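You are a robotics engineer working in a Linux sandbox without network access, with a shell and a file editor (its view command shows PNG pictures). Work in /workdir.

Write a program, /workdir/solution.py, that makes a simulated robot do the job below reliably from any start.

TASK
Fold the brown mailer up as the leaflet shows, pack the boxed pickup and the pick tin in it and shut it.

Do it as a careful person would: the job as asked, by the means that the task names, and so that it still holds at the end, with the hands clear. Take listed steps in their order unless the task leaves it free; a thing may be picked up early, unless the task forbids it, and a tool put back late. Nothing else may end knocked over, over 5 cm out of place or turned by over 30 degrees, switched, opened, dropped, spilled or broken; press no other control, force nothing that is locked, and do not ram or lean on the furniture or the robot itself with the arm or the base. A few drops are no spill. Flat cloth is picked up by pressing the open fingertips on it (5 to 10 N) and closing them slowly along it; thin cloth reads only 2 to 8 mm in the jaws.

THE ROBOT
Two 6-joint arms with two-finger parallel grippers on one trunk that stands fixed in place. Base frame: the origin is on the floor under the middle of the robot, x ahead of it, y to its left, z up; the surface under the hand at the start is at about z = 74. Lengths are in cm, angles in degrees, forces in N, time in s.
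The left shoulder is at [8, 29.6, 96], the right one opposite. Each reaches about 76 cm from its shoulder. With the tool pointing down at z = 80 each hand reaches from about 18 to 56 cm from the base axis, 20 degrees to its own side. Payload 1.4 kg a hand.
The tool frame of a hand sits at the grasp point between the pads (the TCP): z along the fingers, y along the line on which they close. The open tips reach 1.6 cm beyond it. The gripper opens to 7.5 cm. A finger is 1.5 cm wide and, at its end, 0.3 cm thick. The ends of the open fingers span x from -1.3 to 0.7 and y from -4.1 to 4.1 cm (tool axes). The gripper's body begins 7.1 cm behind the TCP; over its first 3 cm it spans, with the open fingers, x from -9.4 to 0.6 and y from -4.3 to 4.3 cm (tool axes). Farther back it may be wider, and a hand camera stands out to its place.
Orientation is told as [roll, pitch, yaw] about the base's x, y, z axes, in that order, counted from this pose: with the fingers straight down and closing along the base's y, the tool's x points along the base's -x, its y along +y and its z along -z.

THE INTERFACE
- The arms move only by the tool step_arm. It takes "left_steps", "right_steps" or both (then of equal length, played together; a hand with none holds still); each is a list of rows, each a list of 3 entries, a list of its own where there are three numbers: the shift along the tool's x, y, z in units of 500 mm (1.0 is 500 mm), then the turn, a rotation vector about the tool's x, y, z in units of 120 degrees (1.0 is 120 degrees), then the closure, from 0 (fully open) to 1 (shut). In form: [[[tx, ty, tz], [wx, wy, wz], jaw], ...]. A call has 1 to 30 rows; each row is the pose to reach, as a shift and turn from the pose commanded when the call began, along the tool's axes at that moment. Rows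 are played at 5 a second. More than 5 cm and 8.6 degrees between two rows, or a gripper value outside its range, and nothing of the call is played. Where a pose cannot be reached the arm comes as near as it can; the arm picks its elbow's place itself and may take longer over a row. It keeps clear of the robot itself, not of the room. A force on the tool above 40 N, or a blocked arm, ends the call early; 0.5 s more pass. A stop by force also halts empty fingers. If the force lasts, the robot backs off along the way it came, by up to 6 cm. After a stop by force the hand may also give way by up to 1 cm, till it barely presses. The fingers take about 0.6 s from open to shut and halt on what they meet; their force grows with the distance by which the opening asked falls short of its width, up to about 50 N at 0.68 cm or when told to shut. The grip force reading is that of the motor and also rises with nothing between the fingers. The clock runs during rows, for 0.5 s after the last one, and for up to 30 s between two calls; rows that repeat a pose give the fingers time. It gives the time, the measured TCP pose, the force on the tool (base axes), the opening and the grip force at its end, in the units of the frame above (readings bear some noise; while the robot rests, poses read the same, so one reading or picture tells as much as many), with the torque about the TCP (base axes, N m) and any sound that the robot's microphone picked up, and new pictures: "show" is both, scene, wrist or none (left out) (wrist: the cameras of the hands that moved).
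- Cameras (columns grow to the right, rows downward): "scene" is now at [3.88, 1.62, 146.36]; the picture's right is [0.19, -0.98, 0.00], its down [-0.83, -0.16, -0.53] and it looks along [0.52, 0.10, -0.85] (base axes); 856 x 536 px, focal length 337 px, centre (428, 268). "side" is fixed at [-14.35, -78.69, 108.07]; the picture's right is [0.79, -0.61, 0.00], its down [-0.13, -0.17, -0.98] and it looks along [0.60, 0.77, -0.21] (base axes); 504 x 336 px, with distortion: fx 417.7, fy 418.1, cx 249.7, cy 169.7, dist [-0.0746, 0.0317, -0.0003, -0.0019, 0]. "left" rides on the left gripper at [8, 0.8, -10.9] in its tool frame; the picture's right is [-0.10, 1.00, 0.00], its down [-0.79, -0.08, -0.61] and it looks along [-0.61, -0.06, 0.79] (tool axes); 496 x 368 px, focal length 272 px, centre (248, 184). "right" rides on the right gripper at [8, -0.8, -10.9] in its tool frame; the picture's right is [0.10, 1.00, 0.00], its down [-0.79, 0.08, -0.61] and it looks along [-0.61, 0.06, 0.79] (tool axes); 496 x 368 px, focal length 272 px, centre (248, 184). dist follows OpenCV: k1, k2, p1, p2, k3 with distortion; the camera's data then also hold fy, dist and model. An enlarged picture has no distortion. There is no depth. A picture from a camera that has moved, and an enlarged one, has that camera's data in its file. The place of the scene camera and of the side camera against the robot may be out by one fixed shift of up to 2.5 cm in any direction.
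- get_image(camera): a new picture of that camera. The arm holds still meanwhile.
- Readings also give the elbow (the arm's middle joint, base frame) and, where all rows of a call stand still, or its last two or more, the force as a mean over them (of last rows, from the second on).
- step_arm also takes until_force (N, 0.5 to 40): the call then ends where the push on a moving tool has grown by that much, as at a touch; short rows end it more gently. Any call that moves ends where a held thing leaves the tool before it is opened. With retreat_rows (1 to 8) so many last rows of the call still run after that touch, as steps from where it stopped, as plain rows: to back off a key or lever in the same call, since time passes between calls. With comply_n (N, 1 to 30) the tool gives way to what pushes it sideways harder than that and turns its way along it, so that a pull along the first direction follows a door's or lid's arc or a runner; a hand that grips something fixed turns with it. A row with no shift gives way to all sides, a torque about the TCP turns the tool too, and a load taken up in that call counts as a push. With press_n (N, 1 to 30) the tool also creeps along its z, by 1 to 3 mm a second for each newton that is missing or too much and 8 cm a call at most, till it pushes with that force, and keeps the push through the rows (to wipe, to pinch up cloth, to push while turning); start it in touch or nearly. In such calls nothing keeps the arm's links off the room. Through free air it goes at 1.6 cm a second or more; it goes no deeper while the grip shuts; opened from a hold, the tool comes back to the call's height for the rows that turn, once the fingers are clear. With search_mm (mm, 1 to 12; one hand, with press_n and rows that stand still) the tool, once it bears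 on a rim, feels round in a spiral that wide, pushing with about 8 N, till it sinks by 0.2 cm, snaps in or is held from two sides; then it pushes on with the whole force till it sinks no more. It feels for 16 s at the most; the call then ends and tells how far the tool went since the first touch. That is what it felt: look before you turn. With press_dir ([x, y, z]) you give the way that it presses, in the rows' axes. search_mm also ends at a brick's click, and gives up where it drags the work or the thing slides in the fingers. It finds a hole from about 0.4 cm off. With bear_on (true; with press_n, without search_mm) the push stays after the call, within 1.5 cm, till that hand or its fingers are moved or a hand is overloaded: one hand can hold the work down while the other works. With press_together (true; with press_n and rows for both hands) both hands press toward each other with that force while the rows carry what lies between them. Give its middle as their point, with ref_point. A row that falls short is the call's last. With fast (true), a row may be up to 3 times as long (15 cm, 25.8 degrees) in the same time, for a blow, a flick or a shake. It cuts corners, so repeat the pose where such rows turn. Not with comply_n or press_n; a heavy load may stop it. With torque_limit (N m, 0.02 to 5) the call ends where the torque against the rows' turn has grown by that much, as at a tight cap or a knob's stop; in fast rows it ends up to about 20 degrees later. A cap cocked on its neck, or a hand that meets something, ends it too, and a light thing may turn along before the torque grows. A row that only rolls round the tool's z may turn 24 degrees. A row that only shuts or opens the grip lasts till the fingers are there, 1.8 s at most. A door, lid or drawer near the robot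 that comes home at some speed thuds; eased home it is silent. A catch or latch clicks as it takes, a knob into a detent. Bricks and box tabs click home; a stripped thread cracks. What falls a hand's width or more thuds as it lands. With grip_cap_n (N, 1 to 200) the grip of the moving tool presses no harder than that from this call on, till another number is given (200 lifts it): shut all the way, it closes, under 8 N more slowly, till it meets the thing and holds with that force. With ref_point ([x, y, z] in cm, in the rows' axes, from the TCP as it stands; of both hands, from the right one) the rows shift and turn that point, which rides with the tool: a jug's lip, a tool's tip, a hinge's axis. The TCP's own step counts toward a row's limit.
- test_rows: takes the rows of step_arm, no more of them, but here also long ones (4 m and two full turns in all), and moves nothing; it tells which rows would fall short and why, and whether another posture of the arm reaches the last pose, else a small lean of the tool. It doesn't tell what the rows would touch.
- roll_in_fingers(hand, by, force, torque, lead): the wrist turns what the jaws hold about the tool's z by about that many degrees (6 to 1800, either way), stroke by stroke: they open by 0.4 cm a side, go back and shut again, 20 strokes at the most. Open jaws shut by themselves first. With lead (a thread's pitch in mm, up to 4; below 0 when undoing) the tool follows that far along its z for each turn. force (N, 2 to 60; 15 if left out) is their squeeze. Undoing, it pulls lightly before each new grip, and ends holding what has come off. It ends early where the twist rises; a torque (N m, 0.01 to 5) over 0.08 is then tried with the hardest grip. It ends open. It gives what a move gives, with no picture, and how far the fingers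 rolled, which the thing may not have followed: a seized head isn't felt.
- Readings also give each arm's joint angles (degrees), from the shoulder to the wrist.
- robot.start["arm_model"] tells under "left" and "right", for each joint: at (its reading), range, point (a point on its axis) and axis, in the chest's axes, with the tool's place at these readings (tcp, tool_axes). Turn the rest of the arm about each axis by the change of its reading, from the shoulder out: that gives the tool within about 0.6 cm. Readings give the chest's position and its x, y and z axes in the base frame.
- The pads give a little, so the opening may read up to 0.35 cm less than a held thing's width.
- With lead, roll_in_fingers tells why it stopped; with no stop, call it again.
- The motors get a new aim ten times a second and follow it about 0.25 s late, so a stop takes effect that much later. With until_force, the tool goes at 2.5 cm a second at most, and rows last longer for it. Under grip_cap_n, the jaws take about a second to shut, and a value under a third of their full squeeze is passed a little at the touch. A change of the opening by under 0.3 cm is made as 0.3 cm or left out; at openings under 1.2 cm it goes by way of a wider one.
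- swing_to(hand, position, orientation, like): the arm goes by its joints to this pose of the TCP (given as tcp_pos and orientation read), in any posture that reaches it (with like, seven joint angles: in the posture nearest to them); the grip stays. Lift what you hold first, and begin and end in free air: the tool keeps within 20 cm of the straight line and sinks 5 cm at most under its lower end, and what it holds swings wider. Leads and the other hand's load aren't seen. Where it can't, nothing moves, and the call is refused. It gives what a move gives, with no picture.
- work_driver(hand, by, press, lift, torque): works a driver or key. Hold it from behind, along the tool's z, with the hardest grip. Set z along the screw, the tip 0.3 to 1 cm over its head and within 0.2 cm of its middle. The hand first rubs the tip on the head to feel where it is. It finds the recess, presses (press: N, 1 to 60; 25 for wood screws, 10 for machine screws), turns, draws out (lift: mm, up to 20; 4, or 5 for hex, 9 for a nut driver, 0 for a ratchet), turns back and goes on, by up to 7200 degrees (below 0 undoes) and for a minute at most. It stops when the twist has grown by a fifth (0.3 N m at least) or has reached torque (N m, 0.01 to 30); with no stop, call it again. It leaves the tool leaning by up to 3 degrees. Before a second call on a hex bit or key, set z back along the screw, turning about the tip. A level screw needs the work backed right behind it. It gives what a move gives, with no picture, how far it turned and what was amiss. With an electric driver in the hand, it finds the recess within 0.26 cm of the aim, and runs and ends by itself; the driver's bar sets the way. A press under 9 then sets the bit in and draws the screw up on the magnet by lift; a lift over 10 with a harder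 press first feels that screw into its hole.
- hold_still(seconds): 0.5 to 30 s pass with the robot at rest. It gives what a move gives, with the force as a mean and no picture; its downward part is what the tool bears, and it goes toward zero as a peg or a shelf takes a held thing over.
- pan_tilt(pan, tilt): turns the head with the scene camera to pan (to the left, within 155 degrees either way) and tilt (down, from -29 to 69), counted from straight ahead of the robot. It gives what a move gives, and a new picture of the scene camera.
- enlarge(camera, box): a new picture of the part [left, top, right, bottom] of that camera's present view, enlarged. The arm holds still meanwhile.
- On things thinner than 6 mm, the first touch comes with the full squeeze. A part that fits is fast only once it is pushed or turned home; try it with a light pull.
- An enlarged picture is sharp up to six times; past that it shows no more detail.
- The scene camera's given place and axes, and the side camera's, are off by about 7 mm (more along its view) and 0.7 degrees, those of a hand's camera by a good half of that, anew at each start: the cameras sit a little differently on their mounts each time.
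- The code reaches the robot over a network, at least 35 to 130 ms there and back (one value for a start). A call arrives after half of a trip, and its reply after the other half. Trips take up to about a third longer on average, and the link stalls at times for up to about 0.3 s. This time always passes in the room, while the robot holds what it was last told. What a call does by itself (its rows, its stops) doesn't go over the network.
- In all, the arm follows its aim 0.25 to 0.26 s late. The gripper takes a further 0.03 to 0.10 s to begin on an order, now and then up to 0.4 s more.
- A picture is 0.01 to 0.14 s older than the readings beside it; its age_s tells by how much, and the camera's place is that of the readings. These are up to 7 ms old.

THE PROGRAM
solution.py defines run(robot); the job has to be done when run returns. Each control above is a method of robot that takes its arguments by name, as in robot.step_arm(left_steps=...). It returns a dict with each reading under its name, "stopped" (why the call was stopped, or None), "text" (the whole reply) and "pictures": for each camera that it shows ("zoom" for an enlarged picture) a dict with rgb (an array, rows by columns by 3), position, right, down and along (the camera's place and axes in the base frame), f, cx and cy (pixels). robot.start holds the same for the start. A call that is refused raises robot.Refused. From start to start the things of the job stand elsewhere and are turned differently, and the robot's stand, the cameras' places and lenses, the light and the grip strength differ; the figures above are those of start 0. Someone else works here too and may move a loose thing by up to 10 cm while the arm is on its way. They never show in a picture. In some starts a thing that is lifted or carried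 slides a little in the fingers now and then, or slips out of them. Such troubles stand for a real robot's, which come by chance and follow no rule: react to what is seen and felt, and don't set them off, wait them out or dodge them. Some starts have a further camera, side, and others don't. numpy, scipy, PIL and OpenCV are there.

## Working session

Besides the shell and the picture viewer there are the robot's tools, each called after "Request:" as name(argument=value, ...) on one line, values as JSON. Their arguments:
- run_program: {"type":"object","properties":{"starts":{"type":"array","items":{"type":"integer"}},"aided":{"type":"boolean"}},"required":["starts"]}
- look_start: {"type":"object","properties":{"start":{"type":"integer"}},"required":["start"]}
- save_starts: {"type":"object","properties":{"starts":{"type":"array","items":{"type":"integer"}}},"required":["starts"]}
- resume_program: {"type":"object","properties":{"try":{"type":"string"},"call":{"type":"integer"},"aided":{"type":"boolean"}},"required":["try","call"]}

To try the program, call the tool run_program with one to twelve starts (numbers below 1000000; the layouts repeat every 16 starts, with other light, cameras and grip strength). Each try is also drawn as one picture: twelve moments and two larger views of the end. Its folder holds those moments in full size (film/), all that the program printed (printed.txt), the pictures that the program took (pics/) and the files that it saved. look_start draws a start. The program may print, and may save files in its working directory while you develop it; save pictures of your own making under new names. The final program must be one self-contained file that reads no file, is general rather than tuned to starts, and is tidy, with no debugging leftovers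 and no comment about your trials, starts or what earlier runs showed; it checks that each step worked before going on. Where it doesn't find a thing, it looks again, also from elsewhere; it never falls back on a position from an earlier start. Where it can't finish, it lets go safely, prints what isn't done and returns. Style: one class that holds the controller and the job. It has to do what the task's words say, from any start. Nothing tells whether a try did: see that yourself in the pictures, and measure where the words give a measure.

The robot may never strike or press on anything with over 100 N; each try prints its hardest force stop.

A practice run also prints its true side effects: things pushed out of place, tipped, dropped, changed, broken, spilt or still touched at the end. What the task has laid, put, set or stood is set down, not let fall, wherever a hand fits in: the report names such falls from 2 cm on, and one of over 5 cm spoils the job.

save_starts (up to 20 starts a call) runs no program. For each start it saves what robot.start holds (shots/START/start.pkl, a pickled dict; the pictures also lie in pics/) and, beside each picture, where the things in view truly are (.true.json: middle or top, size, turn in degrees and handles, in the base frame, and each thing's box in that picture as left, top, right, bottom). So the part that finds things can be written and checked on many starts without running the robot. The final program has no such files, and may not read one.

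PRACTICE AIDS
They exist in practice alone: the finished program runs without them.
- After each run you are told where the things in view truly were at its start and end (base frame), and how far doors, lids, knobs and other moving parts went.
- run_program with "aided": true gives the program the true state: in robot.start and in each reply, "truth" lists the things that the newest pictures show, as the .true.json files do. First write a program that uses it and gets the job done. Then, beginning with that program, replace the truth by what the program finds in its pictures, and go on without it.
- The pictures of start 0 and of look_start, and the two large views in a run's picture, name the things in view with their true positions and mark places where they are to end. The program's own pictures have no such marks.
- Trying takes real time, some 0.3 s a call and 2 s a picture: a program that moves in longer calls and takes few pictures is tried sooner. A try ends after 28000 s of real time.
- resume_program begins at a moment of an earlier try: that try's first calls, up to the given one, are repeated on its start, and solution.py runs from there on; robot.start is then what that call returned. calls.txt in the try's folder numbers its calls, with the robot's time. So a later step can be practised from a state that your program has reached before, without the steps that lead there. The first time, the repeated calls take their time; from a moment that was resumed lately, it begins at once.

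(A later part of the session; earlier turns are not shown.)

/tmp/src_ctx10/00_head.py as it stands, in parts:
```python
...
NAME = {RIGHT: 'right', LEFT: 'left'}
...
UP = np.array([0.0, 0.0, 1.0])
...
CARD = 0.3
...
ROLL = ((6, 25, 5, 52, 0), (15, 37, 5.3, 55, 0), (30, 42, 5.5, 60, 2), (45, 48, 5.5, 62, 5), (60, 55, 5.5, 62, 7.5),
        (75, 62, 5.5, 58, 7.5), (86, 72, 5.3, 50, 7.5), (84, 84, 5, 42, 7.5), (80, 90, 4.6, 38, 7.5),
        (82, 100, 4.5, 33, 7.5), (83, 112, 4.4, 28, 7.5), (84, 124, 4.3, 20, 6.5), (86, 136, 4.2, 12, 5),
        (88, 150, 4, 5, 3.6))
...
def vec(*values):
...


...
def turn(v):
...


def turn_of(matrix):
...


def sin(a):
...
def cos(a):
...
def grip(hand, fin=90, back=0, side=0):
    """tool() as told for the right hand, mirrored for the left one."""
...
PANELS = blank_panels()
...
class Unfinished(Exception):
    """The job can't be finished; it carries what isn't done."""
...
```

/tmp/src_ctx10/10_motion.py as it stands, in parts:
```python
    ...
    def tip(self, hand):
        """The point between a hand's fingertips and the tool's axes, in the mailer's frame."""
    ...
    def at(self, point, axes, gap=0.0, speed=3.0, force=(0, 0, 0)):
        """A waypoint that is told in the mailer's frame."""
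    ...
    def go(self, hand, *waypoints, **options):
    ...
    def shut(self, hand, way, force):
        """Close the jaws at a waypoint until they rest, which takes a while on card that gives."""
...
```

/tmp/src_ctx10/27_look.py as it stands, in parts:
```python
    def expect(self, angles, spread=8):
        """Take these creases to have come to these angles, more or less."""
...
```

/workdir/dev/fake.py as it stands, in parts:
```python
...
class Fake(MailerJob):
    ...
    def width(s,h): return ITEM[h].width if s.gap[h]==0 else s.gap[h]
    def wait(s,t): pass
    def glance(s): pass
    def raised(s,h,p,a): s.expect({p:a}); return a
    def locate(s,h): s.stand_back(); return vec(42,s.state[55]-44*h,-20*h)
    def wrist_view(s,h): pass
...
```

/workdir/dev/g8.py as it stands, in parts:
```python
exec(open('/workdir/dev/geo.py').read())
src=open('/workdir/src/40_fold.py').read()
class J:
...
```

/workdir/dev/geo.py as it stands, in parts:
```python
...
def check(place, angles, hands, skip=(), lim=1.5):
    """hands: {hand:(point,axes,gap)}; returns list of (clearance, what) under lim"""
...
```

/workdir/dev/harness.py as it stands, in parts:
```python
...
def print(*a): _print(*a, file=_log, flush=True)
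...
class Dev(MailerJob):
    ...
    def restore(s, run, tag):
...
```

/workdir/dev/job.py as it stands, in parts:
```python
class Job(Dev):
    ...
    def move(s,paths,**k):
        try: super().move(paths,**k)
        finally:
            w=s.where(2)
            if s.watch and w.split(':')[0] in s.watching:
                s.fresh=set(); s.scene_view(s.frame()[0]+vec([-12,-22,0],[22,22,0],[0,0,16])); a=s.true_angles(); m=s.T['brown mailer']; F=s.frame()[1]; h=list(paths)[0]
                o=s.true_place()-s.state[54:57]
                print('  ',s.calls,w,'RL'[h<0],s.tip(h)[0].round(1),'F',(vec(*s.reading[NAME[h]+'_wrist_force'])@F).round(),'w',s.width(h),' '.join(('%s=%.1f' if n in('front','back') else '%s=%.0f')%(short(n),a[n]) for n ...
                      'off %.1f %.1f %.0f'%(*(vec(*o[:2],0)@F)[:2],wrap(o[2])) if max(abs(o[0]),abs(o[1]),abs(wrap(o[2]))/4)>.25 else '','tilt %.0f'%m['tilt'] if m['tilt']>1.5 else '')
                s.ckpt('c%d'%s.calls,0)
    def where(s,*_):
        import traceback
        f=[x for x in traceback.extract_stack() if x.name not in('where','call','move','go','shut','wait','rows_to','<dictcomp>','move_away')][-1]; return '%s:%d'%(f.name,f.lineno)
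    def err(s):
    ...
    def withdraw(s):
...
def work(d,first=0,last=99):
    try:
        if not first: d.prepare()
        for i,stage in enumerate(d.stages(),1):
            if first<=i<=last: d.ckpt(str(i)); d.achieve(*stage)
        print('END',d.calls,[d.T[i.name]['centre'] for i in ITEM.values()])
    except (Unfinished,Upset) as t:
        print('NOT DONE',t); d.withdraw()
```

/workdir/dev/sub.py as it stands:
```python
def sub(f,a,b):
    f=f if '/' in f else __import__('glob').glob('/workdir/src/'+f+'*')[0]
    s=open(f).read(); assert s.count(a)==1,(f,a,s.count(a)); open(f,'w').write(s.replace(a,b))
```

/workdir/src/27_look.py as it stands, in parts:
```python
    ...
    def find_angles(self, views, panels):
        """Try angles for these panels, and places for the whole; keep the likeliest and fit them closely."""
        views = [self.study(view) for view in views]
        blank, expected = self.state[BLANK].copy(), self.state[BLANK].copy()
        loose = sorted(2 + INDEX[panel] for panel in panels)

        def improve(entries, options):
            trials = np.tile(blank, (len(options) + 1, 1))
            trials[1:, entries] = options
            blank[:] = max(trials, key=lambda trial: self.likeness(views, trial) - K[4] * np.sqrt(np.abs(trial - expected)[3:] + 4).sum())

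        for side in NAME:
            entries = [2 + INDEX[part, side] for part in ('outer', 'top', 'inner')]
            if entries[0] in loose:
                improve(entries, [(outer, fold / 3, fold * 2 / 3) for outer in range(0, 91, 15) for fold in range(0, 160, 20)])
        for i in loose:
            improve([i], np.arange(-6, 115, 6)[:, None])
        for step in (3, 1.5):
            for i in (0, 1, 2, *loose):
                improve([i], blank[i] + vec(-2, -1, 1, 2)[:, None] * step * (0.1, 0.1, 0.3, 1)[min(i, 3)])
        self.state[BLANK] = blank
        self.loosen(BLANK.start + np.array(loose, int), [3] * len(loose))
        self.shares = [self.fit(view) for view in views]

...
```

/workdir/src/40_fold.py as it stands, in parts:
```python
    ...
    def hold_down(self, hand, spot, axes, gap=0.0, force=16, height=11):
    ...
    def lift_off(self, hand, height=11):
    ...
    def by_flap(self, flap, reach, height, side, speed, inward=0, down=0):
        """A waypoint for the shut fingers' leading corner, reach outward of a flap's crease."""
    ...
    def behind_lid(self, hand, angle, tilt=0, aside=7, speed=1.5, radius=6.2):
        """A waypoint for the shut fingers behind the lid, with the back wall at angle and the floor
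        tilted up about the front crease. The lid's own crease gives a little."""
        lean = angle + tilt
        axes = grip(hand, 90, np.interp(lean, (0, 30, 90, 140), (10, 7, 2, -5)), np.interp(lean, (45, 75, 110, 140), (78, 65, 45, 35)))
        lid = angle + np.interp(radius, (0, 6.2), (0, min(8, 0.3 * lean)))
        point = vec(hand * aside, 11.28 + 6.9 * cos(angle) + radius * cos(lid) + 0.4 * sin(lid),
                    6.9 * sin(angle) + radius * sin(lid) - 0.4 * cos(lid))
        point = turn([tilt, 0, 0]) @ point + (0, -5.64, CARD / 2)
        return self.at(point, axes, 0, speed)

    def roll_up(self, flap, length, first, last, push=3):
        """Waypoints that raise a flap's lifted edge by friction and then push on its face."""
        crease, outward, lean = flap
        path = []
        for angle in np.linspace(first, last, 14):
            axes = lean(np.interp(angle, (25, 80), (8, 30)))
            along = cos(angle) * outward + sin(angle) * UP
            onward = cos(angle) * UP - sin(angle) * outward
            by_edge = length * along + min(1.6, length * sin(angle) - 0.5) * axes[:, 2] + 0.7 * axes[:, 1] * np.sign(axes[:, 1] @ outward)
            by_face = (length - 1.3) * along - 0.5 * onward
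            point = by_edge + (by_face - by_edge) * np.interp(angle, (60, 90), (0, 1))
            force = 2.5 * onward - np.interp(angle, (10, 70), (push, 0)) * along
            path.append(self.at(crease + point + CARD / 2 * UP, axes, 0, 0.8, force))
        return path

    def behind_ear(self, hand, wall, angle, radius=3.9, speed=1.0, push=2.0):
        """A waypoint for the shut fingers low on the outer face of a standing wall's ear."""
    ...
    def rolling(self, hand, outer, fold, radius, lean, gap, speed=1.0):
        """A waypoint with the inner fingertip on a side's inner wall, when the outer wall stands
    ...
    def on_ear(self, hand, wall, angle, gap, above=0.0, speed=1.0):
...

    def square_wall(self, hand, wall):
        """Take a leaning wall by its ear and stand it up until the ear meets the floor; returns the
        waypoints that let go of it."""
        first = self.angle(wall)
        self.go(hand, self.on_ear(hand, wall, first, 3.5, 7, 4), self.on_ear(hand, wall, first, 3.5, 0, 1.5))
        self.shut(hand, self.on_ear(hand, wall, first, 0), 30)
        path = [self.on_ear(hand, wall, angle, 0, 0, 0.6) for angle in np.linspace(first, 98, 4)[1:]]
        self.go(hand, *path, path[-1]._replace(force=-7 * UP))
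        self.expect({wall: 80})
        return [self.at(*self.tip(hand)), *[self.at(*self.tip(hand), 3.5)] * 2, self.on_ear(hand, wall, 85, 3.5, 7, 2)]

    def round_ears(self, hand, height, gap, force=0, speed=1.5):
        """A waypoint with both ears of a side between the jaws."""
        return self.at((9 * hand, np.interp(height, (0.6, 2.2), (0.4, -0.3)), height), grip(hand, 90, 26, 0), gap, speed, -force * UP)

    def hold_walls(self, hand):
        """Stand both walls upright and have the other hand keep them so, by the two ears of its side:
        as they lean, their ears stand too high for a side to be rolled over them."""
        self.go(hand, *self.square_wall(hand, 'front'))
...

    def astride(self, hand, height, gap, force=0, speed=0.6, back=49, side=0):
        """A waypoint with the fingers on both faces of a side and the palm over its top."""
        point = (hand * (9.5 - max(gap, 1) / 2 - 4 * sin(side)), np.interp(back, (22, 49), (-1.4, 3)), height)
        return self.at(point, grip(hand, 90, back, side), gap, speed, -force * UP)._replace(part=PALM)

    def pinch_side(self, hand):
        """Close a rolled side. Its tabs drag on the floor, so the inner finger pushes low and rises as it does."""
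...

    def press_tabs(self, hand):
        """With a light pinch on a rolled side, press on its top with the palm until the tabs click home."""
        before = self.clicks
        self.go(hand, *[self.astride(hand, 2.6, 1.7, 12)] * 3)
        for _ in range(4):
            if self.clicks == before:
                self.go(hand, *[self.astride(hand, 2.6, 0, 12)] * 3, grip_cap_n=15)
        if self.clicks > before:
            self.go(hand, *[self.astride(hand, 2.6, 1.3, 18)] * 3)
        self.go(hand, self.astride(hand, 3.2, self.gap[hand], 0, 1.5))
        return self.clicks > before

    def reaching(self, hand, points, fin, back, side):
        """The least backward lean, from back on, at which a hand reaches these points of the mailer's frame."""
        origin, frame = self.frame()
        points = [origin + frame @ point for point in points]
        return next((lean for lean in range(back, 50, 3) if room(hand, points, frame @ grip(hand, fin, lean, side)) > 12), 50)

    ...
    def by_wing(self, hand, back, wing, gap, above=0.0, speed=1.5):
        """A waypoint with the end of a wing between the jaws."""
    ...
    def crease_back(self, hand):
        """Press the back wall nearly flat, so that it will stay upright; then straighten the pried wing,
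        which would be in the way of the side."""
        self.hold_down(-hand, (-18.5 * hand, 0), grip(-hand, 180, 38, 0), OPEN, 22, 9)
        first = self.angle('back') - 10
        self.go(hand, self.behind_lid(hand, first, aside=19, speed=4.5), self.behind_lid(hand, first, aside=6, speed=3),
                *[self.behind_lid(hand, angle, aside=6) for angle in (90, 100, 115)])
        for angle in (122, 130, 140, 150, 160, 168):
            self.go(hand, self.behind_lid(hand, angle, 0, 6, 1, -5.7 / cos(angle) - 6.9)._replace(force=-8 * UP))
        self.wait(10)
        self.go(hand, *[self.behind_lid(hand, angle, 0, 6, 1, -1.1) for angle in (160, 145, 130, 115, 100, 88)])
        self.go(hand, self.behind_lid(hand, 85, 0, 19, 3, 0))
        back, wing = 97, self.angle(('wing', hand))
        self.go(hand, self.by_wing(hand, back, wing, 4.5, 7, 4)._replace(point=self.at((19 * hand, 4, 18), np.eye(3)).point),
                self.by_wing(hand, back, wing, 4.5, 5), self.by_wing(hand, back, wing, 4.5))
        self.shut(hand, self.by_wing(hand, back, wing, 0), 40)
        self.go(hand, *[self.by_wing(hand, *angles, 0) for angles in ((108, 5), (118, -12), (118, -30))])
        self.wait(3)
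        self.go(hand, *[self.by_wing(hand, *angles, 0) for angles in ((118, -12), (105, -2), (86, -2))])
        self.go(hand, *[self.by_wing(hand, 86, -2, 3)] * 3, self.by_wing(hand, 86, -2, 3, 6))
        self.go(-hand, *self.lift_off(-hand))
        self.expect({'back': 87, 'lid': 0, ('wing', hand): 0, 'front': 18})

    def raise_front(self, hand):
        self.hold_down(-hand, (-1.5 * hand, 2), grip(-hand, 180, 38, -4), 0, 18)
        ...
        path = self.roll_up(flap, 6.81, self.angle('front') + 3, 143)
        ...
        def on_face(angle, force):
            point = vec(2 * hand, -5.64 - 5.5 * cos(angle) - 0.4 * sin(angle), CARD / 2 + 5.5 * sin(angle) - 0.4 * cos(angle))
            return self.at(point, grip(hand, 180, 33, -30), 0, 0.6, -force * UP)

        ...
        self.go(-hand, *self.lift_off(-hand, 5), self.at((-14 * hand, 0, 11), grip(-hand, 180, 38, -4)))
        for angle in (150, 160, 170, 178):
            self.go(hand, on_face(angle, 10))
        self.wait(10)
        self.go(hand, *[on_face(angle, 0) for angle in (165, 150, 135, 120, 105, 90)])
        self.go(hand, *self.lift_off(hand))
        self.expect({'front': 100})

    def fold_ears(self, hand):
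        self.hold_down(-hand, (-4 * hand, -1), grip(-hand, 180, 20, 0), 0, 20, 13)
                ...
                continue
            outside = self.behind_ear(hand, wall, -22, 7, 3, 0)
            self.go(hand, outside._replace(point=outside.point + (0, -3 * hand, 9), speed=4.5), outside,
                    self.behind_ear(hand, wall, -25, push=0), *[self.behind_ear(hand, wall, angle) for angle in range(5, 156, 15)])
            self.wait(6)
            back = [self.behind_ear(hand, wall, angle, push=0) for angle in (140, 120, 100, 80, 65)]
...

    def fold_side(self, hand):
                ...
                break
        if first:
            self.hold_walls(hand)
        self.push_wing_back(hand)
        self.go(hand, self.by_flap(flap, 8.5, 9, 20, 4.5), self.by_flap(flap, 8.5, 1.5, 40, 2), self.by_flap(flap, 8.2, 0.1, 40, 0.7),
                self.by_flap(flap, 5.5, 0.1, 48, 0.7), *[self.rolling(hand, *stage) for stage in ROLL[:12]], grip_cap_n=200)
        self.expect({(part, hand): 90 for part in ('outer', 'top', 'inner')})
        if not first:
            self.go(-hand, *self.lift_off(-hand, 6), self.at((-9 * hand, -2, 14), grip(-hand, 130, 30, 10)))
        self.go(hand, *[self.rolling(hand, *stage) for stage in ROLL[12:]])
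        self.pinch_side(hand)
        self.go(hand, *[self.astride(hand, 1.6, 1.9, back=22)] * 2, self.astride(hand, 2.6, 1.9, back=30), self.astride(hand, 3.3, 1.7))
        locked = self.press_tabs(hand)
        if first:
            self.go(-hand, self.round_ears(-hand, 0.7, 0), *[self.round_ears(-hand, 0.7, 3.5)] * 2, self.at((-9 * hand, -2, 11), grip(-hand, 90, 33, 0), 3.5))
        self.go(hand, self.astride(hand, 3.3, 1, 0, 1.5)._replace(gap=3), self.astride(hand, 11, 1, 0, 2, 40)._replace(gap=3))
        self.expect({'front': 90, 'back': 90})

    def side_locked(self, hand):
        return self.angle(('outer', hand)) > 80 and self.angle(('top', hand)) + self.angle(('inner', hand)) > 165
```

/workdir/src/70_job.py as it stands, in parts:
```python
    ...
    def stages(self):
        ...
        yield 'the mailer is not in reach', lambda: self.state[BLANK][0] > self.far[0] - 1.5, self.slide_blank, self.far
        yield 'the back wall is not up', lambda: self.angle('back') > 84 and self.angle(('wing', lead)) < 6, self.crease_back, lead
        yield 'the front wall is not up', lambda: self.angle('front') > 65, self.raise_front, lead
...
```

View /tmp/a.png

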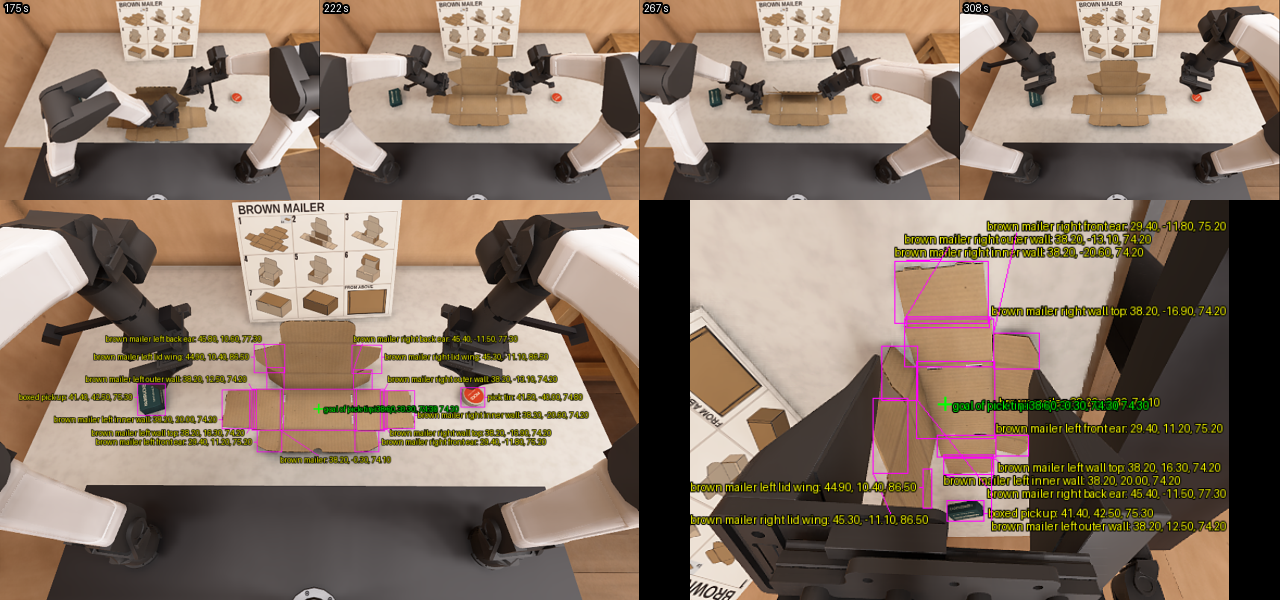

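```bash
cd /workdir; grep -n "def square_wall" -A42 runs/082_start13/solution.py | cut -c1-200; grep -n "press_tabs\|pinch_side\|fold_side" runs/081_start13/log.txt | cut -c1-170
```

```text
1016:    def square_wall(self, hand, wall, ease=0):
1017-        """Take a leaning wall by its ear, stand it up until the ear meets the floor, and ease it back by
1018-        so many degrees; returns the waypoints that let go of it."""
1019-        first = self.angle(wall)
1020-        self.go(hand, self.on_ear(hand, wall, first, 3.5, 7, 4), self.on_ear(hand, wall, first, 3.5, 0, 1.5))
1021-        self.go(hand, *[self.on_ear(hand, wall, first, 0)] * 4, grip_cap_n=30)
1022-        self.go(hand, *[self.on_ear(hand, wall, angle, 0, 0, 0.6) for angle in np.linspace(first, 97, 4)[1:]])
1023-        (point, axes), outward = self.tip(hand), 1 if wall == 'front' else -1
1024-        crease, asked, eased = vec(0, -5.64 * outward, CARD / 2), 0, 0
1025-        while eased < ease - 0.8 and asked < 2.5 * ease:
1026-            asked += ease - eased
1027-            swing = turn([outward * asked, 0, 0])
1028-            self.go(hand, self.at(crease + swing @ (point - crease), swing @ axes, 0, 0.3))
1029-            eased = outward * turn_of(self.tip(hand)[1] @ axes.T)[0]
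1030-        self.expect({wall: 80})
1031-        return [self.at(*self.tip(hand), 3.5)] * 2 + [self.on_ear(hand, wall, 85, 3.5, 7, 2)]
1032-
1033-    def round_ears(self, hand, height, gap, force=0, speed=1.5):
1034-        """A waypoint with both ears of a side between the jaws."""
1035-        return self.at((9 * hand, 0.5, height), grip(hand, 90, 32, 0), gap, speed, -force * UP)
1036-
1037-    def hold_walls(self, hand):
1038-        """Stand both walls all but upright, and have the other hand keep them so by the two ears of its
1039-        side. Leaning out, they raise the ears against the side's top; leaning in, they stand under it."""
1040-        self.go(hand, *self.square_wall(hand, 'front'))
1041-        letting_go = self.square_wall(hand, 'back', 5)
1042-        self.go(-hand, *self.lift_off(-hand, 9), self.round_ears(-hand, 9, 4), self.round_ears(-hand, 1.5, 4),
1043-                self.round_ears(-hand, 0.45, 4, 0, 0.5), self.round_ears(-hand, 0.45, 4, 4, 0.5))
1044-        self.go(-hand, *[self.round_ears(-hand, 0.45, 0, 4)] * 5, grip_cap_n=4)
1045-        self.go(-hand, self.round_ears(-hand, 0.45, 0, 14, 0.4))
1046-        self.go(hand, *letting_go)
1047-        letting_go = self.square_wall(hand, 'front', 5)
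1048-        self.go(-hand, *[self.round_ears(-hand, 0.45, 0, 14)] * 2, grip_cap_n=12)
1049-        self.go(hand, *letting_go)
1050-        self.expect({'front': 87, 'back': 87})
1051-
1052-    def flatten_wing(self, hand):
1053-        """Pinch a wing flat with the lid, or the rolling side would catch it."""
1054-        def by_wing(aside, gap, speed=2.0):
1055-            return self.at(*self.riding('lid', vec(hand * aside, 16.5, 0), turn([-90, 0, 0]) @ grip(hand, 180, 65, 0), {}), gap, speed)
1056-
1057-        self.go(hand, by_wing(18, 6, 4.5), by_wing(7.1, 6))
1058-        self.go(hand, *[by_wing(7.1, 0)] * 5, grip_cap_n=15)
1:   210 fold_side:1144 R [24.6 -0.1  9.3] F [-0. -0.  2.] w 0.0 Ro=0 Rt=0 Ri=-0 front=78.2 back=80.0 lid=3 Rw=13  
4:   235 fold_side:1152 R [25.1 -0.   9.2] F [-2. -2. -0.] w 0.0 Ro=0 Rt=-0 Ri=13 front=90.8 back=92.1 lid=2 Rw=-2 off -0.0 0.5 0 
5:   238 fold_side:1153 R [ 8.1 -1.2  4.9] F [ 2. -4.  3.] w 6.5 Ro=88 Rt=74 Ri=40 front=90.7 back=91.0 lid=2 Rw=-2  
6:   240 fold_side:1158 R [ 7.7 -1.   4.3] F [ 1. -2.  3.] w 4.74 Ro=88 Rt=86 Ri=46 front=90.7 back=91.0 lid=2 Rw=-2  
7:   242 fold_side:1159 R [ 8.5 -0.4  2.1] F [-1.  0.  5.] w 1.95 Ro=90 Rt=80 Ri=88 front=90.8 back=91.0 lid=2 Rw=-2 off -0.1 0.3 -1 
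8:   244 fold_side:1161 R [8.7 2.9 3.2] F [ 0. -1.  2.] w 1.73 Ro=90 Rt=71 Ri=104 front=90.6 back=90.9 lid=2 Rw=-2 off -0.3 1.3 5 
9:   246 fold_side:1163 L [-9.1  0.5  0.3] F [-0. -0. 16.] w 0.32 Ro=90 Rt=71 Ri=104 front=90.7 back=91.0 lid=2 Rw=-2 off -0.3 1.3 5 
10:   248 press_tabs:1055 R [8.7 3.  3.3] F [-1.  1.  0.] w 1.22 Ro=90 Rt=70 Ri=107 front=90.7 back=91.0 lid=2 Rw=-2 off -0.3 1.3 5 
11:   250 press_tabs:1059 R [8.9 2.7 2.4] F [ 2. -2. 10.] w 0.99 Ro=90 Rt=77 Ri=103 front=90.6 back=91.0 lid=2 Rw=-2 off -0.3 1.3 5 
12:   252 press_tabs:1059 R [8.9 2.6 2.3] F [ 2. -2. 22.] w 0.99 Ro=90 Rt=77 Ri=103 front=90.5 back=90.9 lid=2 Rw=-2 off -0.3 1.3 5 
13:   254 press_tabs:1059 R [9.  2.5 2. ] F [ 1. -3. 22.] w 1.02 Ro=90 Rt=77 Ri=103 front=90.3 back=90.9 lid=2 Rw=-2 off -0.3 1.3 5 
14:   256 press_tabs:1059 R [9.2 2.3 1.8] F [ 1. -0. 25.] w 1.02 Ro=90 Rt=77 Ri=103 front=90.2 back=90.9 lid=2 Rw=-2 off -0.3 1.3 5 
15:  heard 257 press_tabs:1059  click, click
16:   258 press_tabs:1059 R [9.2 2.4 1.6] F [-1.  1. 22.] w 1.09 Ro=90 Rt=80 Ri=100 front=89.6 back=91.0 lid=2 Rw=-2 off -0.3 1.3 5 
17:   260 press_tabs:1061 R [9.  2.5 1.8] F [-0. -1. 16.] w 1.66 Ro=90 Rt=80 Ri=99 front=89.6 back=91.0 lid=2 Rw=-2 off -0.3 1.3 5 
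18:   262 press_tabs:1062 R [8.8 2.8 2.9] F [ 1. -0. -2.] w 1.41 Ro=90 Rt=80 Ri=99 front=89.5 back=91.0 lid=2 Rw=-2 off -0.2 1.2 4 
19:   264 fold_side:1165 R [ 9.2  1.4 10.8] F [ 2. -0. -2.] w 3.01 Ro=90 Rt=80 Ri=99 front=89.5 back=91.0 lid=2 Rw=-2 off -0.2 1.2 4 
20:   266 fold_side:1167 L [-9.1  0.5 10.8] F [ 0. -0. -2.] w 3.52 Ro=90 Rt=80 Ri=99 front=89.5 back=91.0 lid=2 Rw=-2 off -0.6 1.2 4 
21:fold_sideR 271 (39.7 0.6 -84)    front=89 back=92 Rw=-2 Ro=90 Rt=94/80! Ri=87/99! Lfe=93/89!
22:   275 fold_side:1144 L [-24.6  -0.2   9.2] F [-1.  2.  0.] w 0.0 Lo=-0 Lt=0 Li=0 front=89.5 back=90.9 lid=2 Lw=-0  
25:   284 fold_side:1152 L [-25.2   0.1   9.3] F [ 1. -4.  1.] w 0.0 Lo=0 Lt=1 Li=14 front=89.5 back=87.7 lid=1 Lw=-1  
26:   287 fold_side:1153 L [-7.9 -1.1  5.1] F [-1. -2.  3.] w 6.5 Lo=89 Lt=66 Li=43 front=89.5 back=87.8 lid=1 Lw=-1  
27:   289 fold_side:1157 R [ 8.9 -1.9 13.9] F [ 0.  1. -3.] w 0.0 Lo=89 Lt=68 Li=43 front=89.5 back=87.8 lid=1 Lw=-1  
28:   291 fold_side:1158 L [-7.8 -1.1  4.2] F [2. 3. 1.] w 4.45 Lo=88 Lt=90 Li=44 front=89.5 back=87.9 lid=1 Lw=-1 off -0.5 -0.2 -0 
29:   293 fold_side:1159 L [-8.3 -0.5  2.1] F [-1. -1.  5.] w 1.92 Lo=89 Lt=81 Li=88 front=89.5 back=88.0 lid=1 Lw=-1  
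30:   295 fold_side:1161 L [-8.7  3.   3.4] F [ 1. -0.  2.] w 1.7 Lo=90 Lt=78 Li=101 front=88.8 back=87.6 lid=1 Lw=-1  
31:   297 press_tabs:1055 L [-9.   3.   3.3] F [2. 1. 0.] w 0.9 Lo=90 Lt=79 Li=101 front=88.8 back=87.6 lid=1 Lw=-1  
32:  heard 298 press_tabs:1059  click, click
33:   299 press_tabs:1059 L [-9.1  3.2  2.7] F [-2. -2.  9.] w 0.93 Lo=90 Lt=80 Li=100 front=89.2 back=89.1 lid=1 Lw=-1  
34:   301 press_tabs:1061 L [-9.1  2.7  2.1] F [-0.  1. 16.] w 1.34 Lo=90 Lt=92 Li=88 front=89.2 back=89.2 lid=1 Lw=-1  tilt 2
35:   303 press_tabs:1062 L [-9.1  2.9  3. ] F [-1. -0. -1.] w 1.34 Lo=90 Lt=92 Li=88 front=89.3 back=89.2 lid=1 Lw=-1 off -0.6 -0.2 -0 
36:   305 fold_side:1165 L [-9.1  1.4 11.1] F [-0. -1. -2.] w 2.94 Lo=90 Lt=92 Li=88 front=89.3 back=89.2 lid=2 Lw=-1 off -0.6 -0.2 -0 
37:fold_sideL 310 (39.6 1.0 -84)    lid=1 Rt=93/80! Ri=88/99! Lfe=93/90! Lo=89 Lt=95/92! Li=84
```

```bash
cd /workdir; python3 - <<'E'
exec(open('dev/sub.py').read())
s=open('src/40_fold.py').read()
a=s.index("    def square_wall("); b=s.index("    def astride(")
s=s[:a]+'''    def square_wall(self, hand, wall):
        """Take a wall by its ear, stand it up until the ear meets the floor, and ease it back a little.
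        Leaning out, it would raise its ears against a side's top; leaning in, it would stand under that."""
        first = self.angle(wall)
        self.go(hand, self.on_ear(hand, wall, first, 3.5, 7, 4), self.on_ear(hand, wall, first, 3.5, 0, 1.5))
        self.shut(hand, self.on_ear(hand, wall, first, 0), 30)
        self.go(hand, *[self.on_ear(hand, wall, angle, 0, 0, 0.6) for angle in np.linspace(first, 97, 4)[1:]])
        (point, axes), outward = self.tip(hand), 1 if wall == 'front' else -1
        crease, asked, eased = vec(0, -5.64 * outward, CARD / 2), 0, 0
        while eased < 3.4 and asked < 11:
            asked += 4.2 - eased
            swing = turn([outward * asked, 0, 0])
            self.go(hand, self.at(crease + swing @ (point - crease), swing @ axes, 0, 0.3))
            eased = outward * turn_of(self.tip(hand)[1] @ axes.T)[0]
        self.go(hand, *[self.at(*self.tip(hand), 3.5)] * 3, self.on_ear(hand, wall, 87, 3.5, 7, 2))
        self.expect({wall: 87})

'''+s[b:]
a=s.index("    def press_tabs("); b=s.index("    def reaching(")
s=s[:a]+'''    def press_tabs(self, hand):
        """With the palm on a rolled side's top, draw its tabs over the floor into their slots, and
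        press until they click home."""
        before = self.clicks
        for gap, force in ((1.7, 4), (0.75, 4), (0.75, 4), (0.75, 12), (1.3, 20), (1.3, 26)):
            if self.clicks == before:
                self.go(hand, *[self.astride(hand, 2.6, gap, force)] * 3, grip_cap_n=30)
        if self.clicks > before:
            self.go(hand, *[self.astride(hand, 2.6, 1.3, 18)] * 3)
        self.go(hand, self.astride(hand, 3.3, self.gap[hand], 0, 1.5))
        return self.clicks > before

'''+s[b:]
a=s.index("        if first:\n            self.hold_walls(hand)"); b=s.index("    def side_locked(")
s=s[:a]+'''        if first:
            for wall in ('front', 'back'):
                self.square_wall(hand, wall)
        self.go(hand, self.by_flap(flap, 8.5, 9, 20, 4.5), self.by_flap(flap, 8.5, 1.5, 40, 2), self.by_flap(flap, 8.2, 0.1, 40, 0.7),
                self.by_flap(flap, 5.5, 0.1, 48, 0.7), *[self.rolling(hand, *stage) for stage in ROLL[:12]], grip_cap_n=200)
        self.expect({(part, hand): 90 for part in ('outer', 'top', 'inner')})
        self.go(-hand, *self.lift_off(-hand, 6), self.at((-9 * hand, -2, 14), grip(-hand, 130, 30, 10)))
        self.go(hand, *[self.rolling(hand, *stage) for stage in ROLL[12:]])
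        self.pinch_side(hand)
        self.go(hand, *[self.astride(hand, 1.6, 1.9, back=22)] * 2, self.astride(hand, 2.6, 1.9, back=30), self.astride(hand, 3.3, 1.7))
        if not (self.press_tabs(hand) or self.press_tabs(hand)):
            raise Unfinished('no click')
        self.go(hand, self.astride(hand, 3.3, 1, 0, 1.5)._replace(gap=3), self.astride(hand, 11, 1, 0, 2, 40)._replace(gap=3))
        self.expect({'front': 90, 'back': 90})

'''+s[b:]
open('src/40_fold.py','w').write(s)
sub('40',"""        for angle in (122, 130, 140, 150, 160, 168):
            self.go(hand, self.behind_lid(hand, angle, 0, 6, 1, -5.7 / cos(angle) - 6.9)._replace(force=-8 * UP))
        self.wait(10)
        self.go(hand, *[self.behind_lid(hand, angle, 0, 6, 1, -1.1) for angle in (160, 145, 130, 115, 100, 88)])
""","""        self.go(hand, *[self.behind_lid(hand, angle, 0, 6, 1, -5.9 / cos(angle) - 6.9)._replace(force=-force * UP)
                        for angle, force in ((122, 2), (130, 4), (140, 8), (148, 12), (155, 15))])
        self.wait(12)
        self.go(hand, *[self.behind_lid(hand, angle, 0, 6, 1, -0.7) for angle in (145, 130, 115, 100, 88)])
""")
sub('40',"np.interp(lean, (45, 75, 110, 140), (78, 65, 45, 35)))","np.interp(lean, (45, 75, 110, 140, 150), (78, 65, 45, 33, 22)))")
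sub('40',"((108, 5), (118, -12), (118, -30))","((108, 5), (118, -12), (118, -24))")
sub('40',"((118, -12), (105, -2), (86, -2))","((118, -12), (105, -2), (80, -2))")
sub('40',"*[self.by_wing(hand, 86, -2, 3)] * 3, self.by_wing(hand, 86, -2, 3, 6))","*[self.by_wing(hand, 80, -2, 3)] * 3, self.by_wing(hand, 80, -2, 3, 6))")
sub('40',"back, wing = 97,","back, wing = 93,")
sub('40',"self.expect({'back': 87, 'lid': 0, ('wing', hand): 0, 'front': 18})","self.expect({'back': 80, 'lid': 0, ('wing', hand): 0, 'front': 18, **{('back ear', side): -20 for side in NAME}})")
sub('40',"-5.64 - 5.5 * cos(angle) - 0.4 * sin(angle), CARD / 2 + 5.5 * sin(angle)","-5.64 - 5.9 * cos(angle) - 0.4 * sin(angle), CARD / 2 + 5.9 * sin(angle)")
sub('40',"""        for angle in (150, 160, 170, 178):
            self.go(hand, on_face(angle, 10))
        self.wait(10)
        self.go(hand, *[on_face(angle, 0) for angle in (165, 150, 135, 120, 105, 90)])
""","""        self.go(hand, on_face(148, 12), on_face(155, 15))
        self.wait(12)
        self.go(hand, *[on_face(angle, 0) for angle in (145, 135, 120, 105, 90, 82)])
""")
sub('40',"self.expect({'front': 100})","self.expect({'front': 90, **{('front ear', side): -20 for side in NAME}})")
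sub('40',"""            outside = self.behind_ear(hand, wall, -22, 7, 3, 0)
            self.go(hand, outside._replace(point=outside.point + (0, -3 * hand, 9), speed=4.5), outside,
                    self.behind_ear(hand, wall, -25, push=0), *[self.behind_ear(hand, wall, angle) for angle in range(5, 156, 15)])
""","""            first = min(self.angle(ear), 0) - 24
            outside = self.behind_ear(hand, wall, first + 3, 7, 3, 0)
            self.go(hand, outside._replace(point=outside.point + (0, -3 * hand, 9), speed=4.5), outside,
                    self.behind_ear(hand, wall, first, push=0), *[self.behind_ear(hand, wall, angle) for angle in np.linspace(first + 25, 155, 12)])
""")
sub('27',"np.arange(-6, 115, 6)[:, None]","np.arange(-48 if 'ear' in str(list(PANELS)[i - 2]) else -6, 115, 6)[:, None]")
sub('70',"lambda: self.angle('back') > 84 and self.angle(('wing', lead)) < 6","lambda: self.angle(('wing', lead)) < 6")
sub('dev/job.py',"    def where(s,*_):","""    def wait(s,t):
        super().wait(t)
        if s.watch and s.where().split(':')[0] in s.watching: s.show(s.side)
    def where(s,*_):""")
sub('dev/job.py',"""            if s.watch and w.split(':')[0] in s.watching:
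                s.fresh=set();""","""            if s.watch and w.split(':')[0] in s.watching: s.show(list(paths)[0])
    def show(s,h):
                w=s.where(); s.fresh=set();""")
sub('dev/job.py',"; h=list(paths)[0]\n","\n")
sub('dev/job.py',"('where','call',","('where','show','call',")
sub('dev/job.py',"print('  ',s.calls,w,","print('  ',s.calls,w[:4]+w[w.find(':'):],")
E
cat > dev/r.py <<'E'
def run(robot):
    d=Job(robot); d.restore('069_start13','3'); d.give_up=1
    d.watch=['front','back','back ear']; d.watching=('crease_back',); work(d,3,3)
    d.watch=['front','front ear']; d.watching=('raise_front',); work(d,4,6)
    d.watch=['outer','top','inner','front','back']; d.watching=('fold_side','press_tabs'); work(d,7,7)
E
python3 - <<'E'
exec(open('dev/sub.py').read())
sub('dev/job.py',"print('NOT DONE',t); d.withdraw()","print('NOT DONE',t); raise Abort")
sub('dev/job.py',"print('END',d.calls,","last>90 and print('END',d.calls,")
E
dev/mk r
```

```text
(no output)
```

Request:
resume_program(try="087_start13", call=147, aided=true)

```text
start 13: the program ran to its end; ended at 351 s after 65 calls; force stops 0; side effects: none; picture: runs/088_start13/film.png
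truly, at the start (base frame, cm): brown mailer middle [35.2, -3.3, 74.1], turned -79.0 degrees; boxed pickup middle [46.8, 24.4, 75.3], turned -12.0 degrees; brown mailer inside top [35.6, -3.2, 74.3], turned -79.0 degrees; pick tin middle [36.5, -35.6, 74.8], turned 139.0 degrees; brown mailer left outer wall middle [32.9, 9.3, 74.1], turned to -0.0 degrees (shut 90.0, open 0.0); brown mailer left wall top middle [32.2, 13.0, 74.1], turned to 0.0 degrees (shut 90.0, open 0.0); brown mailer left front ear middle [24.3, 6.4, 74.1], turned to -0.0 degrees (shut 90.0, open 0.0); brown mailer left inner wall middle [31.5, 16.6, 74.1], turned to 0.0 degrees (shut 90.0, open 0.0); brown mailer left back ear middle [41.9, 9.6, 74.1], turned to 0.0 degrees (shut 90.0, open 0.0); brown mailer front wall middle [26.3, -5.0, 74.1], turned to 0.0 degrees (shut 90.0, open 0.0); brown mailer back wall middle [44.2, -1.6, 74.1], turned to -0.0 degrees (shut 90.0, open 0.0); brown mailer right wall top middle [38.3, -19.6, 74.1], turned to 0.0 degrees (shut 90.0, open 0.0); brown mailer right inner wall middle [38.9, -23.3, 74.1], turned to 0.0 degrees (shut 90.0, open 0.0); brown mailer right front ear middle [28.5, -16.3, 74.1], turned to -0.0 degrees (shut 90.0, open 0.0); brown mailer right outer wall middle [37.6, -15.9, 74.1], turned to -0.0 degrees (shut 90.0, open 0.0); brown mailer left lid wing middle [51.0, 10.6, 74.1], turned to 0.0 degrees (shut 90.0, open 0.0)
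truly, at the end (base frame, cm): brown mailer middle [43.6, 0.3, 74.1], turned -81.0 degrees; boxed pickup middle [41.4, 42.5, 75.3], turned 20.0 degrees; brown mailer inside top [44.0, 0.4, 74.3], turned -81.0 degrees; pick tin middle [41.5, -40.0, 74.8], turned 129.0 degrees; brown mailer left inner wall middle [40.4, 20.3, 74.2], turned to 0.3 degrees (shut 90.0, open 0.0); brown mailer left lid wing middle [49.7, 12.2, 86.3], turned to -0.3 degrees (shut 90.0, open 0.0); brown mailer right inner wall middle [46.9, -19.7, 74.2], turned to -0.0 degrees (shut 90.0, open 0.0); brown mailer left wall top middle [41.0, 16.7, 74.2], turned to 0.1 degrees (shut 90.0, open 0.0); brown mailer right front ear middle [38.8, -12.2, 77.2], turned to 0.1 degrees (shut 90.0, open 0.0); brown mailer right wall top middle [46.3, -16.1, 74.2], turned to 0.2 degrees (shut 90.0, open 0.0); brown mailer left front ear middle [35.1, 10.6, 77.3], turned to 0.4 degrees (shut 90.0, open 0.0); brown mailer left outer wall middle [41.6, 12.9, 74.2], turned to 0.0 degrees (shut 90.0, open 0.0); brown mailer left back ear middle [49.0, 12.6, 77.2], turned to -23.3 degrees (shut 90.0, open 0.0); brown mailer right outer wall middle [45.7, -12.3, 74.2], turned to 0.0 degrees (shut 90.0, open 0.0); brown mailer right lid wing middle [53.2, -9.0, 86.3], turned to -2.2 degrees (shut 90.0, open 0.0); brown mailer right back ear middle [52.6, -9.7, 77.2], turned to -21.0 degrees (shut 90.0, open 0.0)
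truly, parts that move: brown mailer left outer wall turns from 90 (shut) to 0 (open) degrees: -0 at the start, -1.3 to -0 on the way, 0 at the end; brown mailer left wall top turns from 90 (shut) to 0 (open) degrees: 0 at the start, -0.2 to 0.5 on the way, 0.1 at the end; brown mailer left front ear turns from 90 (shut) to 0 (open) degrees: -0 at the start, -0 to 0.9 on the way, 0.4 at the end; brown mailer left inner wall turns from 90 (shut) to 0 (open) degrees: 0 at the start, 0 to 0.7 on the way, 0.3 at the end; brown mailer left back ear turns from 90 (shut) to 0 (open) degrees: 0 at the start, -53.1 to 0 on the way, -23.3 at the end; brown mailer front wall turns from 90 (shut) to 0 (open) degrees: 0 at the start, 0 to 130.4 on the way, 69.2 at the end; brown mailer back wall turns from 90 (shut) to 0 (open) degrees: -0 at the start, -0 to 154.6 on the way, 78.8 at the end; brown mailer right wall top turns from 90 (shut) to 0 (open) degrees: 0 at the start, 0 to 0.3 on the way, 0.2 at the end
```

```bash
cd /workdir; dev/l 1
```

```text
== runs/088_start13
   151 crea:1124 R [ 6.1  0.  11.9] F [-0.  4. -0.] w 0.0 front=18.7 back=116.8 Rbe=-1  
   153 crea:1126 R [5.1 0.5 3.9] F [ 1.  2. 23.] w 0.0 front=18.7 back=143.7 Rbe=-12  
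   155 crea:1128 R [5.3 0.2 3. ] F [-4. -1.  9.] w 0.0 front=18.7 back=154.6 Rbe=-53  
   157 crea:1129 R [6.  6.3 6.3] F [ 0. -3.  2.] w 0.0 front=18.7 back=93.9 Rbe=-27  
   159 crea:1130 R [18.9  6.7  6.9] F [-2. -4.  2.] w 0.0 front=18.7 back=93.9 Rbe=-21  
   161 crea:1132 R [12.6  3.9 12.7] F [ 1. -0.  2.] w 4.51 front=18.7 back=93.9 Rbe=-21  
   163 crea:1134 R [12.8  4.  12.6] F [ 0. -3.  0.] w 0.22 front=18.7 back=93.9 Rbe=-21  
   165 crea:1135 R [12.4  1.8 12.2] F [ 2. -4.  4.] w 0.22 front=18.7 back=93.9 Rbe=-21  
   167 crea:1136 R [12.4  1.8 12.2] F [ 2. -4.  5.] w 0.22 front=18.7 back=93.9 Rbe=-21  
   169 crea:1137 R [12.9  8.1 12.4] F [ 0. -6.  1.] w 0.22 front=18.7 back=93.9 Rbe=-21  
IK 169 right slack -4 [ 14.  51.  79. 185. -33. -79.]
  SHORT 170 crease_back:1138 right hand o(row 8: joint 4 at its end (1 is at the shoulder); short by 1.2 cm and 0.0 degrees)
   171 crea:1138 R [12.8  8.8 17.1] F [ 1. -3. -0.] w 3.04 front=18.7 back=78.6 Rbe=-21  
  upset a pose is out of reach w 3.04 7.49
IK 171 right slack -27 [  9.  59.  59. 188. -33. -84.]
  SHORT 172 withdraw:1383 right hand o(row 3: joint 4 at its end (1 is at the shoulder); short by 0.8 cm and 0.0 degrees)
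crease_backR 179 (38.3 -0.5 -90)    Rbe=-24 Rw=-3 Lbe=-28
   184 rais:1146 R [ 2.1 -1.6  3.9] F [ 1. -5.  3.] w 0.0 front=130.4 Rfe=0 off -0.1 1.0 2 
   186 rais:1151 R [ 3.1 -3.1  2.7] F [-1. -3.  4.] w 0.0 front=124.7 Rfe=0 off -0.1 1.0 2 
   188 rais:1152 L [-14.    0.3  11.1] F [ 0.  4. -1.] w 0.0 front=72.8 Rfe=0 off -0.0 3.1 8 
   190 rais:1153 R [ 4.7 -3.8  0.2] F [ 4. -9. 16.] w 0.0 front=69.2 Rfe=0 off -0.0 3.2 9 
   192 rais:1154 R [ 4.7 -3.8  0.2] F [ 5. -8. 17.] w 0.0 front=69.2 Rfe=0 off -0.0 3.2 9 
   194 rais:1155 R [ 2.1 -6.8  5.9] F [-2.  3. -1.] w 0.0 front=69.2 Rfe=0 off -0.8 5.2 10 
   196 rais:1156 R [ 2.3 -6.6 11.1] F [ 0.  0. -3.] w 0.0 front=69.2 Rfe=0 off -0.8 5.2 10 
raise_frontR 201 (43.6 0.3 -81)    front=69 Lbe=-27/-23!
IK 203 right slack -50 [ -0.  85.  85. 188. -61. -12.]
  SHORT 204 fold_ears:1167 right hand o(row 7: joint 4 at its end (1 is at the shoulder); short by 2.4 cm and 8.0 degrees)
  upset a pose is out of reach w 2.69 0.0
IK 204 right slack -26 [ -3.  68.  68. 195. -37. -53.]
  SHORT 205 withdraw:1383 right hand o(row 3: joint 4 at its end (1 is at the shoulder); short by 0.8 cm and 0.0 degrees)
IK 206 right slack -1 [  1.  58.  90. 192. -38. -47.]
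fold_earsR 212 (43.6 0.3 -81)   
NOT DONE the right ears are not in
```

```bash
cd /workdir
cat > /tmp/f.py <<'E'
exec(open('/workdir/dev/geo.py').read())
for hold in (((-1.5,2),38,-4),((-2.5,2),42,-4),((-2.5,2.3),42,-8),((-3,2),44,-6)):
  H=(vec(*hold[0],.5),grip(-1,180,*hold[1:]),0)
  print(hold,show(check((38,0,-90),{'back':80,'lid':2,'front':150},{-1:H},[(-1,'floor')],1.5)))
  for X,back,side in ((2,33,-30),(2,33,-42),(2,42,-35),(3,42,-30),(2,42,-45)):
    out=[]
    for a in (90,130,143,153):
      p=vec(X,-5.64-5.9*cos(a)-.4*sin(a),.15+5.9*sin(a)-.4*cos(a))
      out.append(show([o for o in check((38,0,-90),{'back':80,'lid':2,'front':a},{1:(p,grip(1,180,back,side),0),-1:H},[(1,'front'),(-1,'floor')],1.2) if o[1][0]!='L']))
    print('   ',X,back,side,'|'.join(out))
E
python3 /tmp/f.py
```

```text
((-1.5, 2), 38, -4) L:tuck/arm=-0.5 L:front/finger=-0.1 L:lid/arm=0.0 L:Lw/arm=0.8 L:back/body=0.9
    2 33 -30 |hands:finger/body=0.3|hands:finger/body=-0.4|hands:finger/body=-0.7
    2 33 -42 ||hands:finger/body=1.2|hands:body/body=1.0
    2 42 -35 |hands:finger/body=1.2|hands:finger/body=0.6|hands:finger/body=0.4
    3 42 -30 |hands:finger/body=0.9|hands:finger/body=0.2|hands:finger/body=-0.2
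    2 42 -45 R:deck/arm=0.8|||
((-2.5, 2), 42, -4) L:tuck/arm=-0.5 L:lid/arm=-0.3 L:front/finger=0.0 L:Lw/arm=0.1 L:back/body=0.8 L:Lbe/body=0.8
    2 33 -30 |hands:finger/body=0.6|hands:finger/body=-0.0|hands:finger/body=-0.4
    2 33 -42 |||
    2 42 -35 |||hands:finger/body=1.0
    3 42 -30 |||hands:finger/body=1.0
    2 42 -45 R:deck/arm=0.8|||
((-2.5, 2.3), 42, -8) L:front/finger=-0.1 L:tuck/arm=0.5 L:lid/arm=0.7 L:Lw/arm=1.0 L:back/body=1.0 L:Lbe/body=1.0
    2 33 -30 |hands:finger/body=0.0|hands:finger/body=-0.6|hands:finger/body=-0.8
    2 33 -42 ||hands:finger/body=1.1|hands:finger/body=0.9
    2 42 -35 ||hands:finger/body=0.8|hands:finger/body=0.5
    3 42 -30 |||hands:finger/body=0.9
    2 42 -45 R:deck/arm=0.8|||
((-3, 2), 44, -6) L:front/finger=-0.1 L:lid/arm=0.5 L:tuck/arm=0.6 L:Lw/arm=0.7 L:Lbe/body=1.0 L:back/body=1.1 L:table/camera=1.4 L:Lfe/finger=1.4
    2 33 -30 |hands:finger/body=0.8|hands:finger/body=-0.1|hands:finger/body=-0.7
    2 33 -42 |||
    2 42 -35 |||hands:finger/body=1.2
    3 42 -30 |||
    2 42 -45 R:deck/arm=0.8|||
```

```bash
cd /workdir; python3 - <<'E'
exec(open('dev/sub.py').read())
s=open('src/40_fold.py').read()
a=s.index("    def raise_front("); b=s.index("    def fold_ears(")
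s=s[:a]+'''    def on_front(self, hand, angle, force=0):
        """A waypoint with the shut fingers on the front wall's outer face; they push as steeply as friction allows."""
        point = vec(2 * hand, -5.64 - 5.9 * cos(angle) - 0.4 * sin(angle), CARD / 2 + 5.9 * sin(angle) - 0.4 * cos(angle))
        axes = grip(hand, 180, 35, np.interp(angle, (110, 140), (-30, -39)))
        return self.at(point, axes, 0, 0.8, force * vec(0, sin(158 - angle), -cos(158 - angle)))

    def raise_front(self, hand):
        self.hold_down(-hand, (-2.3 * hand, 2.6), grip(-hand, 180, 42, -9), 0, 22)
        flap = (vec(2 * hand, -5.64, 0), vec(0, -1, 0), lambda side: grip(hand, 180, 33, -side))
        self.go(hand, self.by_flap(flap, 7.5, 9, 5, 4.5), self.by_flap(flap, 7.5, 1.0, 5, 1.5),
                *self.roll_up(flap, 6.81, self.angle('front') + 3, 100), self.on_front(hand, 115, 4))
        self.expect({'front': 112})
        self.glance()
        for angle, force in ((130, 7), (141, 11), (149, 14), (155, 15)):
            self.go(hand, self.on_front(hand, angle, force))
        self.wait(12)
        self.go(hand, *[self.on_front(hand, angle) for angle in (145, 135, 120, 105, 90, 80)])
        for each in (hand, -hand):
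            self.go(each, *self.lift_off(each))
        self.expect({'front': 90, **{('front ear', side): -20 for side in NAME}})

'''+s[b:]
open('src/40_fold.py','w').write(s)
sub('40',"np.linspace(first, last, 14)","np.linspace(first, last, 10)")
sub('40',"*[self.by_wing(hand, 80, -2, 3)] * 3, self.by_wing(hand, 80, -2, 3, 6))","*[self.by_wing(hand, 80, -2, 3)] * 3, self.at((18 * hand, 5, 14), grip(hand, 170, 30, 0), 3))")
E
cat > dev/r.py <<'E'
def run(robot):
    d=Job(robot); d.restore('088_start13','4'); d.give_up=1
    d.watch=['front','front ear']; d.watching=('raise_front',); work(d,4,6)
    d.watch=['outer','top','inner','front','back']; d.watching=('fold_side','press_tabs'); work(d,7,7)
E
dev/mk r; cat runs/088_start13/ck_4.txt
```

```text
CALL 179
```

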